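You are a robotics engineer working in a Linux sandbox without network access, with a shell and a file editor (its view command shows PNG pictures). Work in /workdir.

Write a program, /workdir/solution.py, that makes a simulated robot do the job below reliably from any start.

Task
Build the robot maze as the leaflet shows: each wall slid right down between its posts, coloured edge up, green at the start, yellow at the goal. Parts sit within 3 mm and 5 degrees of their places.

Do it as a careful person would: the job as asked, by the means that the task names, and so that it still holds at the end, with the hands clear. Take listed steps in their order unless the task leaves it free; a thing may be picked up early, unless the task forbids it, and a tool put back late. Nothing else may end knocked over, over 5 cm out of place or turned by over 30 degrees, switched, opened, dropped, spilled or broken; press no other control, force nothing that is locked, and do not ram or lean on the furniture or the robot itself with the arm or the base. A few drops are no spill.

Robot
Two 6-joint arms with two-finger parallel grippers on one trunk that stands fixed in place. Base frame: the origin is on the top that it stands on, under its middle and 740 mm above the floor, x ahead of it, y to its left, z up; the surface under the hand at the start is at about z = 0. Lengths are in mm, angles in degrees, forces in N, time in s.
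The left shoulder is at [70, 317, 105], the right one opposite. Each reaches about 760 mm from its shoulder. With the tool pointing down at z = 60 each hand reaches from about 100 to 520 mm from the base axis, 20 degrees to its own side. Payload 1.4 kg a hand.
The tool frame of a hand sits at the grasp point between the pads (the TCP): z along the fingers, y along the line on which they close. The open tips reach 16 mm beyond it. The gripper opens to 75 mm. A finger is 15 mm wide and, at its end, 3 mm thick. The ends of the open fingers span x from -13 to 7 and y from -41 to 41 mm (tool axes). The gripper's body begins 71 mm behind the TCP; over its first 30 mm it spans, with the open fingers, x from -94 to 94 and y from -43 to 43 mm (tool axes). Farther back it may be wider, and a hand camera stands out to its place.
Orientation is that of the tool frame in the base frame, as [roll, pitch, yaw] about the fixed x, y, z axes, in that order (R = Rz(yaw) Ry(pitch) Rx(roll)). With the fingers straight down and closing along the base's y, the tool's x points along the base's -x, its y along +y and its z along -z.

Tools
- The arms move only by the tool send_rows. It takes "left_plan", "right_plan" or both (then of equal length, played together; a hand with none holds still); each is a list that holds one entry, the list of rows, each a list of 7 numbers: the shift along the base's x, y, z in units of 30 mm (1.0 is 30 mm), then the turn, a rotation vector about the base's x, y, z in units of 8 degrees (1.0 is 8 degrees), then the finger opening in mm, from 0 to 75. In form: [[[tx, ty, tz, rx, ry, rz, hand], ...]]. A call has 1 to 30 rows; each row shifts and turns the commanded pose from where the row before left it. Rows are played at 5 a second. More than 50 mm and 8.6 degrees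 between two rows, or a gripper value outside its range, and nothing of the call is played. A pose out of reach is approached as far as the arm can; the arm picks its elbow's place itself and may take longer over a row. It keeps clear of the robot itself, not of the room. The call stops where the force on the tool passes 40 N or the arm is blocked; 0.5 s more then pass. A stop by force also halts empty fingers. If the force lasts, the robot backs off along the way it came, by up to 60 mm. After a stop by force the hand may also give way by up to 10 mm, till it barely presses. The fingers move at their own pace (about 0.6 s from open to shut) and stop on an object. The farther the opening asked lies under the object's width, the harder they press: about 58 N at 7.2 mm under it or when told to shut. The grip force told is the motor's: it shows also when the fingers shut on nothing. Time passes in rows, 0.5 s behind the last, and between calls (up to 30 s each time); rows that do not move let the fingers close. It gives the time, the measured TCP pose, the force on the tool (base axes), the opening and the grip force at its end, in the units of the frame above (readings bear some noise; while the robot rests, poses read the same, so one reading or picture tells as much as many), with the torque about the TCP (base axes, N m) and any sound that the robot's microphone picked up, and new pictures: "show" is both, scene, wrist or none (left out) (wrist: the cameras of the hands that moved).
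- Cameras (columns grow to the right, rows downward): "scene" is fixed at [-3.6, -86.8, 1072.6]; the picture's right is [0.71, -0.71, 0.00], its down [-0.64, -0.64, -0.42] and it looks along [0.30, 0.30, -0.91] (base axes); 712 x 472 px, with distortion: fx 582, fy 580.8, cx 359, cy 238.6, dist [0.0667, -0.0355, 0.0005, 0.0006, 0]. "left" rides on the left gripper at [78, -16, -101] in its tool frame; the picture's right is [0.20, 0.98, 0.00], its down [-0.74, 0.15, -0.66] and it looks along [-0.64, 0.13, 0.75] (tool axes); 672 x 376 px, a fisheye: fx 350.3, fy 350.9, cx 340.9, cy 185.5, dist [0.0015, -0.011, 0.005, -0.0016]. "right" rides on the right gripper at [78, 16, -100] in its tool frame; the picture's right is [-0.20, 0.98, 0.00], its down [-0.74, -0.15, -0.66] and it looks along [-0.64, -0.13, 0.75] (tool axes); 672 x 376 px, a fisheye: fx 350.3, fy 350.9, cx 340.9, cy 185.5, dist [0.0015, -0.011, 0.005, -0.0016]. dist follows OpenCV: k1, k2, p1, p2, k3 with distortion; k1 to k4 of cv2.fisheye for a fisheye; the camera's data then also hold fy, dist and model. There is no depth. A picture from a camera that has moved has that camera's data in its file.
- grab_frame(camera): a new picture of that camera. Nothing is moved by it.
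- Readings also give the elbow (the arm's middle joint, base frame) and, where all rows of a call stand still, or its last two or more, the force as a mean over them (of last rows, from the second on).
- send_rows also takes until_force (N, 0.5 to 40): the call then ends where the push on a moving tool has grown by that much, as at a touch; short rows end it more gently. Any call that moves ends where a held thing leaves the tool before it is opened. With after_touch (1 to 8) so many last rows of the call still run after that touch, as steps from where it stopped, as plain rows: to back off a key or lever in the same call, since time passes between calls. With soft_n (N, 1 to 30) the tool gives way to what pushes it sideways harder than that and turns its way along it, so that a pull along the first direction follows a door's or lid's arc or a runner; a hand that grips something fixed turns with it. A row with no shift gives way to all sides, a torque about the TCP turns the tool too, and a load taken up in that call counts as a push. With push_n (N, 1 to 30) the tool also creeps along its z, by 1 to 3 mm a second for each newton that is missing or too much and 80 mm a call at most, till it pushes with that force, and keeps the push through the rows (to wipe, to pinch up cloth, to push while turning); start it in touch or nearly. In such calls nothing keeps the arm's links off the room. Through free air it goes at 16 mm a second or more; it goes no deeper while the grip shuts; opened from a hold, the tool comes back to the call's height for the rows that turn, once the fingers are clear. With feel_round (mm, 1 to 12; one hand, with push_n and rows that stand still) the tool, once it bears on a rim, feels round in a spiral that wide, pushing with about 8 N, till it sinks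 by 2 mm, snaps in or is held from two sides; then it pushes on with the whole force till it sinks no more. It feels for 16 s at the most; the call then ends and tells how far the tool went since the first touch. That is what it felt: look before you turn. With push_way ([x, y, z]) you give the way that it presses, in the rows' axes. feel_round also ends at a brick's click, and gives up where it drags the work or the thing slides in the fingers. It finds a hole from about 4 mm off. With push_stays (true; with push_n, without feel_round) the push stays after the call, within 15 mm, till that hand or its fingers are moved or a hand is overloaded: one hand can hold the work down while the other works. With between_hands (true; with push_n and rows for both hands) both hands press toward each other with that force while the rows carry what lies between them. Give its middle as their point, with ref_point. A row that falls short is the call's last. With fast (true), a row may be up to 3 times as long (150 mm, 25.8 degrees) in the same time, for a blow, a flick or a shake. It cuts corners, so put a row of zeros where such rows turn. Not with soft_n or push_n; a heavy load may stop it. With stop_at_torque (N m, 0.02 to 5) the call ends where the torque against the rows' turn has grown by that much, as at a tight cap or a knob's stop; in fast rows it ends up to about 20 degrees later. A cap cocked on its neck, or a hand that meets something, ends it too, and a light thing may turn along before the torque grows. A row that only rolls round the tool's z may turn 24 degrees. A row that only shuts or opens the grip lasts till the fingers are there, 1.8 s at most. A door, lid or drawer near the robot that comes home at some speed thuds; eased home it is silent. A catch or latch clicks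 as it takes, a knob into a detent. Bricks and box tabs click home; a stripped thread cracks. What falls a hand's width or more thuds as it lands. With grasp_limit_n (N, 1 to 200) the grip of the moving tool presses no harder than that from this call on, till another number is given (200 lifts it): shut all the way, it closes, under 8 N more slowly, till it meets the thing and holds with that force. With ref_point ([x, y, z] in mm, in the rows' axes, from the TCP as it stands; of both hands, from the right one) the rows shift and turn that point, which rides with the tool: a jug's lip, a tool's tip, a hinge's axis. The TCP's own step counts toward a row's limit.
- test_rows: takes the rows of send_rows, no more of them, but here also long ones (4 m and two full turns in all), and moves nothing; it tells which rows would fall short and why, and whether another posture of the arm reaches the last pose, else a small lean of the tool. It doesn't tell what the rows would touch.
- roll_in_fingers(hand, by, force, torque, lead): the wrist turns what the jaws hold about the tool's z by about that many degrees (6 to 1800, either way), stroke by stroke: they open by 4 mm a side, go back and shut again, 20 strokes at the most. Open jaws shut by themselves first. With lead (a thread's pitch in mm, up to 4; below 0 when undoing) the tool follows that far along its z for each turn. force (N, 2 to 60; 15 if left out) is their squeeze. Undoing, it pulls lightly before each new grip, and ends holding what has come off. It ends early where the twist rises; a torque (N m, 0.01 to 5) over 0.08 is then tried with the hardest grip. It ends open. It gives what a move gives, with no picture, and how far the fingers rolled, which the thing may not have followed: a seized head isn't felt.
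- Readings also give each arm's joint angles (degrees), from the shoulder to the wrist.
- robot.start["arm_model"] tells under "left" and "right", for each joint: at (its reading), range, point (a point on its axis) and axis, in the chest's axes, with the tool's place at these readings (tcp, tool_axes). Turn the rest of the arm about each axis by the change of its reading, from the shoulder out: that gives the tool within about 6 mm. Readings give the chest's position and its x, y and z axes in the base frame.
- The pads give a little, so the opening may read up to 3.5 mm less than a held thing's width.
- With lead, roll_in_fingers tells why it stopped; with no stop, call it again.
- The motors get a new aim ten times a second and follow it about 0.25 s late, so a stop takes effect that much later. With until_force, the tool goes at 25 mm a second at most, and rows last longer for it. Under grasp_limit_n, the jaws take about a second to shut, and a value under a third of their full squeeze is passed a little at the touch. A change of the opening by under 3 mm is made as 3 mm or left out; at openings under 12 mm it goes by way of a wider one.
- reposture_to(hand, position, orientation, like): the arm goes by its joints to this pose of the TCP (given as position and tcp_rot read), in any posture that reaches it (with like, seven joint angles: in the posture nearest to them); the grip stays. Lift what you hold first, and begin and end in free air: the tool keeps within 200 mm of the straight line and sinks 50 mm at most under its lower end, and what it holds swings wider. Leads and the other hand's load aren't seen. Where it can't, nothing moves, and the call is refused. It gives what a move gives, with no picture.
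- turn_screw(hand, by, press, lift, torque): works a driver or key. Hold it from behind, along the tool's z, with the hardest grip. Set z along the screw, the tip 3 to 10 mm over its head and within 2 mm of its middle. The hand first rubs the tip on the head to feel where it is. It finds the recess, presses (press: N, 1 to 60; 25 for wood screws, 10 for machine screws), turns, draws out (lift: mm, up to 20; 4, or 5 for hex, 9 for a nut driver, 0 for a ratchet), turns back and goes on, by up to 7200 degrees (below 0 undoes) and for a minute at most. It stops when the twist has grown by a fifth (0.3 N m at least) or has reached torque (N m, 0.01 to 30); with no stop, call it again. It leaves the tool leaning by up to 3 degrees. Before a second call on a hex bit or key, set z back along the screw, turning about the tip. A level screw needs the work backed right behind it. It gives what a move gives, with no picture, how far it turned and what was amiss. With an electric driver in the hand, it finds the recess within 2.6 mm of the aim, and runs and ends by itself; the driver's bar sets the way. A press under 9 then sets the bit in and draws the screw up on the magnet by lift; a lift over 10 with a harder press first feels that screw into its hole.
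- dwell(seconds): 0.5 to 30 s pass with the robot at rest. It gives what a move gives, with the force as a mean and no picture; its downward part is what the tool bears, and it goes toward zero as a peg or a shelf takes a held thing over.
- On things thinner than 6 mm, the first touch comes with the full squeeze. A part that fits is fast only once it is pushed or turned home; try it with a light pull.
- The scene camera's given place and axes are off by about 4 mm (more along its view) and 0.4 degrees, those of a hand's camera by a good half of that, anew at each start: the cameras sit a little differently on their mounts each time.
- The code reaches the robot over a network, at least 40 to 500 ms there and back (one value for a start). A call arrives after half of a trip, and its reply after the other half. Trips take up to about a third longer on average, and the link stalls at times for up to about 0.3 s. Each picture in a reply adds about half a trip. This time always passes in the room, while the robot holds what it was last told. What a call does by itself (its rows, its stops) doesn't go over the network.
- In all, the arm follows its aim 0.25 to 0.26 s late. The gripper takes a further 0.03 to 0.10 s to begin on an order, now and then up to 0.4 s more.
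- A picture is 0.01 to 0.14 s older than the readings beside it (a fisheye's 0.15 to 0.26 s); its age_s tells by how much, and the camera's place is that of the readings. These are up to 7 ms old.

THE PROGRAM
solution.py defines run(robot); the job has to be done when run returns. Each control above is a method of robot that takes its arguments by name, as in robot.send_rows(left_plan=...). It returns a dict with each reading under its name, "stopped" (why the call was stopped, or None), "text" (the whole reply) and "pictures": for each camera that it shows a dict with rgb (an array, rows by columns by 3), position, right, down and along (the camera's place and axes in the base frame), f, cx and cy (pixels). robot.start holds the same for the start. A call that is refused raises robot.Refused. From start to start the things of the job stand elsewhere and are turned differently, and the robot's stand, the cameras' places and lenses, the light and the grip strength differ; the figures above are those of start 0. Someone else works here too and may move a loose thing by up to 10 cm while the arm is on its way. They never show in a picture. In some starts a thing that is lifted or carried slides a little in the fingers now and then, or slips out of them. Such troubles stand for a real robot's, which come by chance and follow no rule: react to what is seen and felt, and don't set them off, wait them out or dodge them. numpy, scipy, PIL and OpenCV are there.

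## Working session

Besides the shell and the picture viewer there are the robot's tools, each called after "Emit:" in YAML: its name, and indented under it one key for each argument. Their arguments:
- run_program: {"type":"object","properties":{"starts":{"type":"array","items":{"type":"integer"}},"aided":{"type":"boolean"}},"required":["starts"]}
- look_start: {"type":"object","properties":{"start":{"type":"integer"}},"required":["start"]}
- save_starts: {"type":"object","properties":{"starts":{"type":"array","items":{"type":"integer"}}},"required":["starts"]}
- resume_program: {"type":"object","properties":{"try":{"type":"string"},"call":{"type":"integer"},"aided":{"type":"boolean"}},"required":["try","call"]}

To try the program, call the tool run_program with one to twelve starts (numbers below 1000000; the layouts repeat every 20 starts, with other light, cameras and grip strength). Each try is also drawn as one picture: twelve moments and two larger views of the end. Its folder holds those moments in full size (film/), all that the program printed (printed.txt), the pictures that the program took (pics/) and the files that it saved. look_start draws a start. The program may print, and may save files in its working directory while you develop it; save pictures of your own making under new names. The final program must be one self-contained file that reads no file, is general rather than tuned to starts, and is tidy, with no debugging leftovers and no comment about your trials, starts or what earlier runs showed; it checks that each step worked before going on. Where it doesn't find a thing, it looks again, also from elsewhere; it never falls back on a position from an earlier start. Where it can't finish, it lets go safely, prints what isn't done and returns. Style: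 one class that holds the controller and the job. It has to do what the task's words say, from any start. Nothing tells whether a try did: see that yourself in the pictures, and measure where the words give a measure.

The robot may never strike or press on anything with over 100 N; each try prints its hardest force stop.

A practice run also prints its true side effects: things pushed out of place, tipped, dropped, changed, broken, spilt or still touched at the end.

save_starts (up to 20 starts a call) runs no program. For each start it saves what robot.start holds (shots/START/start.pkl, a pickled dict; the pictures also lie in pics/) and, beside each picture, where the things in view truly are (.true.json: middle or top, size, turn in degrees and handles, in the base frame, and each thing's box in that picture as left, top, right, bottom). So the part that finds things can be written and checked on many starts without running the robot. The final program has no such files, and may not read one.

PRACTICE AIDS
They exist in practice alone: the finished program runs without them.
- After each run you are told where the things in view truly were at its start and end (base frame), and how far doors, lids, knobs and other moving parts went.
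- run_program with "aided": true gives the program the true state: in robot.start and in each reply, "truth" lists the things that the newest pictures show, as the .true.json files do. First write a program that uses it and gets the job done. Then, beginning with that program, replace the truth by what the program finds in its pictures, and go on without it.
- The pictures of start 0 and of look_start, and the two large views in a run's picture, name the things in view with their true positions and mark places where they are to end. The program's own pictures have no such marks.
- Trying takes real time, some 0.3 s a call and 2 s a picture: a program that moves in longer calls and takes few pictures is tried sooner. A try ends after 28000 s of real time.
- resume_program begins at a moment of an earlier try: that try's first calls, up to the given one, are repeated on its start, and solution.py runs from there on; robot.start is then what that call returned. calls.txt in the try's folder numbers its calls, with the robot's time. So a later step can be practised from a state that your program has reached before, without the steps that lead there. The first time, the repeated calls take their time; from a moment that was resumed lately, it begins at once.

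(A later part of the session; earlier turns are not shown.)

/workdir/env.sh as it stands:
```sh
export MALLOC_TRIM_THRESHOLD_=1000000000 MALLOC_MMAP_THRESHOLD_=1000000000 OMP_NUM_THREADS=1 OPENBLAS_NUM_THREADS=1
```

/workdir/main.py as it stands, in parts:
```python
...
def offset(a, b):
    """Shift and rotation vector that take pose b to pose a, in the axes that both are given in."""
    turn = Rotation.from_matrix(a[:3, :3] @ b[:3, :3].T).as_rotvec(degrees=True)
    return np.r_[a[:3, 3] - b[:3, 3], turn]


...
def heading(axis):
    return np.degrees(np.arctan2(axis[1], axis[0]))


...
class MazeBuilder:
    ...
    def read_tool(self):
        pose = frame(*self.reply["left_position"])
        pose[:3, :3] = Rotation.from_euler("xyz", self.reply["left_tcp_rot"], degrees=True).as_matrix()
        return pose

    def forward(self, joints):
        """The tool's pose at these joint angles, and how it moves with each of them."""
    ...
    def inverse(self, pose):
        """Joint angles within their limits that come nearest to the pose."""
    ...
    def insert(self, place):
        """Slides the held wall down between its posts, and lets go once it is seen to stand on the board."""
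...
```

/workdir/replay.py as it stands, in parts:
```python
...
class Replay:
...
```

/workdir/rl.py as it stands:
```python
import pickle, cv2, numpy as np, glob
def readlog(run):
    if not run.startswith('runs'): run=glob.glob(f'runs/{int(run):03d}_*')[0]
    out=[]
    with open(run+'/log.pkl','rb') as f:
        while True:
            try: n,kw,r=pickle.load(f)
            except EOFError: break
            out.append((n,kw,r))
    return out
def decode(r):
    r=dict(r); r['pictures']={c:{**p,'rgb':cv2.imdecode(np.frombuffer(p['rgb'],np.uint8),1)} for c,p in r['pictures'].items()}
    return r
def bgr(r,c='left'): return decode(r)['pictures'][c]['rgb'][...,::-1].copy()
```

```bash
cd /workdir && source env.sh && python - <<'E'
from replay import *
r=Replay('runs/011_start4'); b=MazeBuilder(r)
print(b.limits.T)
for i in range(26,34):
    b.reply=r.L[i][2]; p=b.read_tool(); j=b.inverse(p)
    print(i,b.reply['left_position'],b.reply['left_tcp_rot'],b.reply['left_joint angles'],j,offset(b.forward(j)[0],p),heading(-p[:3,0]))
E
python - <<'E'
import sys; sys.path.insert(0,'/workdir')
import os; os.chdir('/workdir')
from rl import *
L=readlog('runs/011_start4')
for i in range(26,36):
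    rows=np.array(L[i][1]['left_plan'][0]); print(i,len(rows),np.round(rows.sum(0)[:6]*[30,30,30,8,8,8],1),np.round(np.abs(rows).max(0),2))
E
```

```text
[[-145.5  -85.5    4.5  -85.5    4.5 -115.5]
 [ 170.5  115.5  172.5   85.5  175.5  115.5]]
26 [411.6, -66.4, 45.4] [178.9, 11.5, 117.2] [46.9, 67.0, 0.0, 17.9, 83.7, 87.9, -15.7] [ 46.85  68.15  15.56  84.91  87.92 -15.63] [-0.  0. -0. -0. -0. -0.] -62.8
27 [399.9, -55.3, 40.6] [179.0, 7.6, 117.0] [47.3, 64.7, 0.0, 23.7, 84.0, 88.9, -15.6] [ 47.3   64.82  23.47  84.13  88.91 -15.57] [-0.  0. -0. -0. -0. -0.] -63.0
28 [401.5, -55.0, 38.5] [178.6, 7.4, 117.4] [47.3, 65.3, 0.0, 23.0, 84.2, 89.4, -15.2] [ 47.27  65.73  22.17  84.59  89.4  -15.2 ] [-0.  0. -0. -0. -0. -0.] -62.6
29 [398.4, -52.6, 38.1] [178.8, 6.6, 117.4] [47.3, 64.8, 0.0, 24.0, 84.4, 89.4, -15.2] [ 47.35  65.04  23.68  84.6   89.43 -15.15] [-0.  0. -0. -0. -0. -0.] -62.6
30 [392.0, -46.3, 26.9] [179.5, 3.8, 117.4] [47.4, 65.2, 0.0, 26.2, 84.8, 89.5, -15.2] [ 47.42  65.34  25.95  84.91  89.49 -15.14] [-0.  0. -0. -0. -0. -0.] -62.6
31 [392.7, -47.3, 28.8] [179.4, 4.2, 117.4] [47.4, 65.1, 0.0, 26.0, 84.7, 89.5, -15.2] [ 47.44  65.27  25.6   84.92  89.48 -15.12] [-0.  0. -0. -0. -0. -0.] -62.6
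32 [391.7, -46.3, 26.9] [179.5, 3.8, 117.4] [47.4, 65.3, 0.0, 26.0, 84.9, 89.5, -15.2] [ 47.45  65.14  26.35  84.72  89.49 -15.12] [-0.  0. -0. -0. -0. -0.] -62.6
33 [397.9, -52.8, 38.6] [178.8, 6.6, 117.3] [47.4, 64.7, 0.0, 24.2, 84.3, 89.5, -15.2] [ 47.41  64.95  23.74  84.63  89.42 -15.19] [-0.  0. -0. -0. -0. -0.] -62.7
26 16 [ -18.3 -106.2  -42.4   -6.5   -0.5   25.1] [0.14 0.66 0.57 0.28 0.14 0.62 0.  ]
27 10 [-10.9  10.9  -4.4   3.2   2.1  -0. ] [0.14 0.27 0.41 0.17 0.1  0.03 0.  ]
28 5 [  4.3  -3.9 -15.3   4.2   4.4   0.4] [0.03 0.03 0.1  0.1  0.11 0.01 0.  ]
29 2 [0. 0. 4. 0. 0. 0.] [0.   0.   0.13 0.   0.   0.   0.  ]
30 2 [0. 0. 0. 0. 0. 0.] [ 0.  0.  0.  0.  0.  0. 22.]
31 6 [ 0.  0. 45.  0. -0.  0.] [ 0.    0.    0.25  0.    0.    0.   22.  ]
32 2 [0. 0. 0. 0. 0. 0.] [ 0.   0.   0.   0.   0.   0.  28.5]
33 4 [ 0.   0.  30.7  0.   0.   0. ] [ 0.    0.    0.26  0.    0.    0.   28.5 ]
34 2 [0. 0. 0. 0. 0. 0.] [ 0.   0.   0.   0.   0.   0.  34.5]
35 1 [0. 0. 0. 0. 0. 0.] [ 0.   0.   0.   0.   0.   0.  34.5]
```

```bash
cd /workdir && wc -l main.py && cat main.py | sed -n 1,420p
```

```text
961 main.py
"""Builds the robot maze: takes each wall by its faces and slides it down between its posts.

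Poses are 4 x 4 matrices, lengths in mm, angles in degrees. The world frame is the base frame
as the scene camera gives it; the hand camera measures the hand against the board in that frame.
"""
from collections import namedtuple
from types import SimpleNamespace

import cv2
import numpy as np
from numpy.linalg import inv, norm
from scipy.spatial.transform import Rotation

DARK, LIGHT, TEAL, RED, GREEN, YELLOW, OTHER, HAND = range(8)
TINT = np.array([(.27, .27, .28), (.72, .71, .69), (.30, .58, .57), (.72, .16, .15),
                 (.24, .66, .34), (.95, .78, .12), (.5, .5, .5), (.2, .2, .2)])
NAME = {RED: "red", GREEN: "green", YELLOW: "yellow"}

# The kit. The board's frame lies on the middle of its top, with x up the leaflet's plan and y to its left.
PITCH, BOARD_TOP, RACK_TOP, POST_HEIGHT = 90.0, 12.0, 7.0, 32.0
WALL_HEIGHT = 32.0
MAT_REACH = np.array([120.0, 285.0])
START_TILE, GOAL_TILE = np.array([-45.0, 90.0, 0.0]), np.array([45.0, -90.0, 0.0])
# The leaflet's walls in the order of its steps: step, colour, middle and heading on the board.
LEAFLET = [(2, YELLOW, 90, -90, 90), (2, RED, 90, 0, 90), (2, RED, 90, 90, 90),
           (3, RED, 45, 135, 0), (3, GREEN, -45, 135, 0),
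           (4, RED, -45, 45, 0), (4, RED, 45, -45, 0),
           (5, RED, -45, -135, 0),
           (6, RED, -90, 0, 90), (6, RED, -90, -90, 90)]

EDGES = np.array([(0, 1), (1, 2), (2, 3), (3, 0), (4, 5), (5, 6), (6, 7), (7, 4), (0, 4), (1, 5), (2, 6), (3, 7)])
FACES = np.array([(0, 2, 1), (4, 5, 6), (0, 1, 5), (1, 2, 6), (2, 3, 7), (3, 0, 4)])
JOINTS = [0, 1, 3, 4, 5, 6]
DOWN = np.diag([-1.0, 1.0, -1.0, 1.0])

Body = namedtuple("Body", "corners colours")


def frame(x=0.0, y=0.0, z=0.0, rx=0.0, ry=0.0, rz=0.0):
    """The pose with this shift and this rotation vector."""
    pose = np.eye(4)
    pose[:3, :3] = cv2.Rodrigues(np.radians([float(rx), float(ry), float(rz)]))[0]
    pose[:3, 3] = x, y, z
    return pose


def offset(a, b):
    """Shift and rotation vector that take pose b to pose a, in the axes that both are given in."""
    turn = Rotation.from_matrix(a[:3, :3] @ b[:3, :3].T).as_rotvec(degrees=True)
    return np.r_[a[:3, 3] - b[:3, 3], turn]


def nudged(pose, step):
    """The pose after such a shift and turn."""
    out = frame(*(pose[:3, 3] + step[:3]), *step[3:])
    out[:3, :3] = out[:3, :3] @ pose[:3, :3]
    return out


def lifted(pose, by):
    return frame(z=by) @ pose


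def carry(pose, points):
    return points @ pose[:3, :3].T + pose[:3, 3]


def heading(axis):
    return np.degrees(np.arctan2(axis[1], axis[0]))


def block(x, y, z, top_x=None, top_y=None):
    """The corners of a box, or of a frustum where its top is given."""
    def ring(xs, ys, height):
        (x0, x1), (y0, y1) = sorted(xs), sorted(ys)
        return [(x0, y0, height), (x1, y0, height), (x1, y1, height), (x0, y1, height)]
    return np.array(ring(x, y, z[0]) + ring(top_x or x, top_y or y, z[1]), float)


def body(parts):
    return Body(np.array([p[0] for p in parts]).reshape(-1, 8, 3), np.array([p[1] for p in parts], int))


def placed(pose, thing):
    return Body(carry(pose, thing.corners), thing.colours)


def joined(things):
    things = [body([])] + list(things)
    return Body(np.concatenate([t.corners for t in things]), np.concatenate([t.colours for t in things]))


def wall_body(colour):
    """A wall about its middle: x along it, z toward the coloured edge."""
    parts = [(block((-38.3, 38.3), (-4, 4), (9.6, 16)), colour),
             (block((-38.3, 38.3), (-4, 4), (-16, 9.6)), LIGHT)]
    parts += [(block((38.3 * s, 42 * s), (-1.55, 1.55), (-16, 16)), LIGHT) for s in (-1, 1)]
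    return body(parts)


def wall_at(colour, pose):
    return SimpleNamespace(colour=colour, pose=pose, sure=False)


def apart(a, b):
    """The level distance between two walls' middles."""
    return norm(a.pose[:2, 3] - b.pose[:2, 3])


def sits_at(place, wall):
    """Whether a wall that was seen (None: none was) is right down in a place."""
    if wall is None:
        return False
    miss = offset(wall.pose, place.pose)
    return norm(miss[:3]) < 2.6 and norm(miss[3:]) < 4


def post_places():
    return np.array([(i * PITCH, j * PITCH, 0) for i in (-1, 0, 1) for j in (-1.5, -.5, .5, 1.5)])


def board_body():
    parts = [(block((-120, 120), (-172, 172), (-12, -9)), TEAL),
             (block((-104.8, 104.8), (-149.8, 149.8), (-9, 0)), DARK),
             (block((-30.1, 30.1), (-30.1, 30.1), (0, .1)) + START_TILE, GREEN),
             (block((-30.1, 30.1), (-30.1, 30.1), (0, .1)) + GOAL_TILE, YELLOW)]
    for post in post_places():
        parts.append((block((-2.5, 2.5), (-2.5, 2.5), (0, 31)) + post, LIGHT))
        for a in (-1, 1):
            for b in (-1, 1):
                x, y = (2 * a, 6.1 * a), (2 * b, 6.1 * b)
                parts.append((block(x, y, (0, 30)) + post, LIGHT))
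                parts.append((block(x, y, (30, 32.2), (3.5 * a, 5.3 * a), (3.5 * b, 5.3 * b)) + post, LIGHT))
    return body(parts)


def hand_body(opening):
    """What of the gripper may hide things from its camera, in the tool frame, with a margin."""
    inner = max(opening / 2 - 2.5, 0)
    parts = [(block((-62, 20), (s * inner, s * (opening / 2 + 27)), (-62, 18.5),
                    (-11, 10), (s * inner, s * (opening / 2 + 5.5))), HAND) for s in (-1, 1)]
    return body(parts + [(block((-94, 30), (-75, 75), (-95, -55)), HAND)])


def hue_and_light(colours):
    """Colours as their shares of red, green and blue, which shade leaves alone, and their brightness."""
    total = colours.sum(-1, keepdims=True)
    return np.concatenate([(colours + .03) / (total + .09), total / 3], -1)


def project(picture, points):
    """Pixels of points in the camera's frame."""
    x, y, z = points[..., 0], points[..., 1], points[..., 2]
    k = picture["dist"]
    if picture["model"] == "fisheye":
        r = np.hypot(x, y) + 1e-12
        t = np.arctan2(r, z)
        s = t * (1 + t**2 * (k[0] + t**2 * (k[1] + t**2 * (k[2] + t**2 * k[3])))) / r
        u, v = x * s, y * s
    else:
        x, y = x / z, y / z
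        r2 = x * x + y * y
        s = 1 + r2 * (k[0] + r2 * (k[1] + r2 * k[4]))
        u = x * s + 2 * k[2] * x * y + k[3] * (r2 + 2 * x * x)
        v = y * s + k[2] * (r2 + 2 * y * y) + 2 * k[3] * x * y
    return np.stack([picture["f"] * u + picture["cx"], picture["fy"] * v + picture["cy"]], -1)


def rays(picture, pixels):
    """Unit rays of pixels in the camera's frame."""
    x, y = (pixels[..., 0] - picture["cx"]) / picture["f"], (pixels[..., 1] - picture["cy"]) / picture["fy"]
    k = picture["dist"]
    if picture["model"] == "fisheye":
        t = d = np.hypot(x, y) + 1e-12
        for _ in range(3):
            t = d / (1 + t**2 * (k[0] + t**2 * (k[1] + t**2 * (k[2] + t**2 * k[3]))))
        return np.stack([x * np.sin(t) / d, y * np.sin(t) / d, np.cos(t)], -1)
    a, b = x, y
    for _ in range(5):
        r2 = a * a + b * b
        s = 1 + r2 * (k[0] + r2 * (k[1] + r2 * k[4]))
        a, b = ((x - 2 * k[2] * a * b - k[3] * (r2 + 2 * a * a)) / s,
                (y - k[2] * (r2 + 2 * b * b) - 2 * k[3] * a * b) / s)
    out = np.stack([a, b, np.ones_like(a)], -1)
    return out / norm(out, axis=-1, keepdims=True)


def cast(corners, directions):
    """For each ray from the origin the first solid that it meets (-1: none) and how far off."""
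    a, b, c = (corners[:, FACES[:, i]] for i in range(3))
    normal = np.cross(b - a, c - a)
    level = (normal * a).sum(-1)
    middle = corners.mean(1)
    reach = (middle**2).sum(1) - ((corners - middle[:, None])**2).sum(-1).max(1)
    least = np.where(reach > 0, np.sqrt(np.abs(reach)), -np.inf).astype(np.float32)
    i, j = np.nonzero(directions.astype(np.float32) @ middle.T.astype(np.float32) > least)
    slope = np.einsum("kfc,kc->kf", normal[j], directions[i]) + 1e-15
    t = level[j] / slope
    enter, leave = np.where(slope < 0, t, -np.inf).max(1), np.where(slope > 0, t, np.inf).min(1)
    keep = np.nonzero((enter < leave) & (enter > 0))[0]
    keep = keep[np.argsort(-enter[keep])]
    solid, depth = np.full(len(directions), -1), np.full(len(directions), np.inf)
    solid[i[keep]], depth[i[keep]] = j[keep], enter[keep]
    return solid, depth


class MazeBuilder:
    TRAVEL = 105.0
    GRIP_RISE = 14.0
    LEAD_IN = np.array([1.5, 2.0, 3.0, -3.0, 1.5, 1.8])

    def __init__(self, robot):
        self.robot = robot
        self.mishaps = (RuntimeError, robot.Refused)
        self.reply = robot.start
        model = robot.start["arm_model"]["left"]
        chest = np.eye(4)
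        chest[:3, :3], chest[:3, 3] = np.array(robot.start["chest axes"]).T, robot.start["chest position"]
        self.home_joints = np.array(model["at"])[JOINTS]
        self.limits = np.array(model["range"])[JOINTS] + [2.5, -2.5]
        self.pivots = carry(chest, np.array(model["point"])[JOINTS])
        axes = np.array(model["axis"])[JOINTS] @ chest[:3, :3].T
        self.axes = axes / norm(axes, axis=1, keepdims=True)
        tool = frame(*model["tcp"])
        tool[:3, :3] = Rotation.from_matrix(np.array(model["tool_axes"]).T).as_matrix()
        self.home_tool = chest @ tool
        self.aim = self.read_tool()
        self.mount = inv(self.aim) @ self.camera_pose(robot.start["pictures"]["left"])
        self.grip = 75.0
        self.sightings = []
        self.weights = None
        self.board = None
        self.board_shape = board_body()
        self.loose = []
        self.tried = []
        self.built = {}
        self.held = None
        self.taken_from = None
        self.pad_side = 0.0

    # ------------------------------------------------------------------ the arm

    def read_tool(self):
        pose = frame(*self.reply["left_position"])
        pose[:3, :3] = Rotation.from_euler("xyz", self.reply["left_tcp_rot"], degrees=True).as_matrix()
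        return pose

    def forward(self, joints):
        """The tool's pose at these joint angles, and how it moves with each of them."""
        pose, pivots, axes = np.eye(4), [], []
        for pivot, axis, angle in zip(self.pivots, self.axes, joints - self.home_joints):
            pivots.append(carry(pose, pivot))
            axes.append(pose[:3, :3] @ axis)
            turn = frame(0, 0, 0, *(axis * angle))
            turn[:3, 3] = pivot - turn[:3, :3] @ pivot
            pose = pose @ turn
        pose, axes = pose @ self.home_tool, np.array(axes)
        return pose, np.r_[np.radians(np.cross(axes, pose[:3, 3] - np.array(pivots))).T, axes.T]

    def inverse(self, pose):
        """Joint angles within their limits that come nearest to the pose."""
        wrist = carry(pose, np.array([-45.0, 0, -130])) - self.pivots[0]
        swing = heading(wrist) * self.axes[0][2]
        roll = heading(-pose[:3, 0]) - heading(wrist)
        joints = np.clip([swing, 15, 100, 65, 90, (roll + 180) % 360 - 180], *self.limits.T)
        scale = np.array([1, 1, 1, 2, 2, 2])
        for _ in range(30):
            now, jacobian = self.forward(joints)
            error, jacobian = offset(pose, now) * scale, jacobian * scale[:, None]
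            free = np.ones(6, bool)
            for _ in range(2):
                part = jacobian * free
                step = np.linalg.solve(part.T @ part + .01 * np.eye(6), part.T @ error)
                free &= ~((joints <= self.limits[:, 0]) & (step < 0) | (joints >= self.limits[:, 1]) & (step > 0))
            joints = np.clip(joints + step / max(1, np.abs(step).max() / 20), *self.limits.T)
            if np.abs(step).max() < 2e-3:
                break
        return joints

    def error_terms(self, joints):
        """How joint offsets, the camera's mount, the world's place and sag each put the hand off its reading."""
        pose, jacobian = self.forward(joints)
        mount = np.kron(np.eye(2), pose[:3, :3]) * [2, 2, 3, .4, .4, .4]
        world = np.eye(6) * [10, 10, 3, .3, .3, .6]
        world[:3, 3:] = np.radians(np.cross(world[3:, 3:], pose[:3, 3] - self.board[:3, 3])).T
        sag = (jacobian * jacobian[2] / 5)[:, 1:4]
        return np.c_[2 * jacobian, mount, world, sag], pose[:3, 3]

    @staticmethod
    def kernel(a, b):
        near = np.exp(-.5 * (norm(a[1] - b[1]) / 150)**2)
        return a[0] @ b[0].T + near * np.diag([1, 1, 1, .6, .6, .3])**2

    def learn(self, read, true):
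        """Adds a sighting to the Gaussian process that tells the hand's true pose from its reading."""
        terms = self.error_terms(self.inverse(read))
        self.sightings = self.sightings[-39:] + [(terms, offset(true, read))]
        gram = np.block([[self.kernel(a, b) for b, _ in self.sightings] for a, _ in self.sightings])
        noise = np.tile([.5, .5, .4, .15, .15, .15], len(self.sightings))**2
        seen = np.concatenate([s for _, s in self.sightings])
        self.weights = np.linalg.solve(gram + np.diag(noise), seen).reshape(-1, 6)

    def misreading(self, read):
        if not self.sightings:
            return np.zeros(6)
        terms = self.error_terms(self.inverse(read))
        return sum(self.kernel(terms, s) @ w for (s, _), w in zip(self.sightings, self.weights))

    def as_read(self, true):
        """What the arm reads when the hand truly is at this pose."""
        read = true
        for _ in range(2):
            read = nudged(true, -self.misreading(read))
        return read

    def hand(self):
        read = self.read_tool()
        return nudged(read, self.misreading(read))

    def line(self, start, end, pace=35.0):
        """Poses from start to end, a row apart; the wrist turns by way of the middle of its range."""
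        yaws = [heading(-p[:3, 0]) for p in (start, end)]
        first, last = (frame(rz=-yaw)[:3, :3] @ p[:3, :3] for yaw, p in zip(yaws, (start, end)))
        lean = Rotation.from_matrix(last @ first.T).as_rotvec(degrees=True)
        shift = end[:3, 3] - start[:3, 3]
        count = int(max(1, np.ceil(norm(shift) / pace), np.ceil((abs(yaws[1] - yaws[0]) + norm(lean)) / 8)))
        poses = []
        for s in np.arange(1, count + 1) / count:
            pose = frame(*(start[:3, 3] + s * shift), rz=yaws[0] + s * (yaws[1] - yaws[0]))
            pose[:3, :3] = pose[:3, :3] @ frame(0, 0, 0, *(s * lean))[:3, :3] @ first
            poses.append(pose)
        return poses

    def play(self, poses, grip=None, show="none", **options):
        """Sends the hand through these poses; a stop raises an error."""
        self.grip = self.grip if grip is None else float(grip)
        for first in range(0, len(poses), 30):
            rows, aim = [], self.aim
            for pose in poses[first:first + 30]:
                rows.append([*map(float, offset(pose, aim) / [30, 30, 30, 8, 8, 8]), self.grip])
                aim = pose
            last = first + 30 >= len(poses)
            self.reply = self.robot.send_rows(left_plan=[rows], show=show if last else "none", **options)
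            self.aim = aim
            if self.reply["stopped"]:
                self.aim = self.read_tool()
                raise RuntimeError(self.reply["stopped"])

    def rise(self, by, **options):
        self.play(self.line(self.aim, lifted(self.aim, by), 9), **options)

    def route(self, end):
        """Poses to `end` that pass over everything on the mat."""
        if norm(end[:2, 3] - self.aim[:2, 3]) < 25 and norm(offset(end, self.aim)[3:]) < 12:
            return self.line(self.aim, end, 15)
        ups = [lifted(p, max(0, self.TRAVEL - p[2, 3])) for p in (self.aim, end)]
        poses = self.line(self.aim, ups[0], 20) + self.line(*ups) + self.line(ups[1], end, 20)
        return [self.forward(self.inverse(p))[0] for p in poses[:-1]] + [end]

    def settle(self, target, grip=None):
        """Comes down to a reading with every joint turning its usual way, so that friction leaves the same lag
        each time; from then on, moves count from where the hand came to rest."""
        joints = self.inverse(target)
        lead = [self.forward(np.clip(joints - s * self.LEAD_IN, *(self.limits + [-2, 2]).T))[0]
                for s in (1, 1, .7, .45, .25, .1, 0, 0, 0)]
        self.play(self.route(lead[0]) + lead[1:], grip, "wrist")
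        self.aim = self.read_tool()

    # ------------------------------------------------------------------ seeing

    @staticmethod
    def camera_pose(picture):
        pose = frame(*picture["position"])
        axes = np.stack([picture["right"], picture["down"], picture["along"]], 1)
        pose[:3, :3] = Rotation.from_matrix(axes).as_matrix()
        return pose

    def view(self, camera):
        """The newest picture of a camera with its colour cast taken out, and where the camera is thought to be."""
        if camera not in (self.reply.get("pictures") or {}):
            self.reply = {**self.reply, **self.robot.grab_frame(camera=camera)}
        picture = self.reply["pictures"][camera]
        image = picture["rgb"].astype(np.float32) / 255
        some = image[::5, ::5].reshape(-1, 3) + .01
        tint = np.ones(3, np.float32)
        for limit in (1.6, 1.3, 1.15):
            even = some / tint
            grey = some[(even.max(1) < limit * even.min(1)) & (some.max(1) < .97) & (some.min(1) > .08)]
            if len(grey) > 100:
                tint = np.median(grey / grey.mean(1, keepdims=True), axis=0)
        image /= tint
        view = SimpleNamespace(camera=camera, picture=picture, image=image, layers=hue_and_light(image),
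                               pose=self.camera_pose(picture), gripper=body([]))
        if camera == "left":
            view.read = view.pose @ inv(self.mount)
            view.pose = nudged(view.read, self.misreading(view.read)) @ self.mount
            view.gripper = placed(inv(self.mount) @ frame(y=self.pad_side), hand_body(self.reply["left_opening"]))
        return view

    @staticmethod
    def outline(view, thing, others, spacing):
        """Points on the visible edges of a body in the camera's frame, with the colours on their two sides."""
        picture, corners = view.picture, thing.corners
        scene = joined([thing, others, view.gripper])
        colours = np.r_[scene.colours, OTHER]
        solid = np.repeat(np.arange(len(corners)), 12)
        a, b = corners[:, EDGES[:, 0]].reshape(-1, 3), corners[:, EDGES[:, 1]].reshape(-1, 3)
        length = picture["f"] * norm(a / norm(a, axis=1)[:, None] - b / norm(b, axis=1)[:, None], axis=1)
        count = np.where((length > 3) & (thing.colours[solid] != TEAL), np.maximum(1, length // spacing), 0).astype(int)
        edge = np.repeat(np.arange(len(a)), count)
        share = (np.arange(len(edge)) - np.repeat(np.cumsum(count) - count, count) + .5) / count[edge]
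        points = a[edge] + share[:, None] * (b - a)[edge]
        pixels = project(picture, points)
        inside = (points[:, 2] > 10) & (pixels > 3).all(1) & (pixels < np.array(view.image.shape[1::-1]) - 4).all(1)
        edge, points, pixels = edge[inside], points[inside], pixels[inside]
        normals = (project(picture, points + 1e-3 * (b - a)[edge]) - pixels)[:, ::-1] * [-1, 1]
        normals /= norm(normals, axis=1, keepdims=True) + 1e-12
        (left, near), (right, far) = (cast(scene.corners, rays(picture, pixels + s * normals)) for s in (-.15, .15))
        sides = colours[np.stack([left, right], 1)]
        low, high = sides.min(1), sides.max(1)
```

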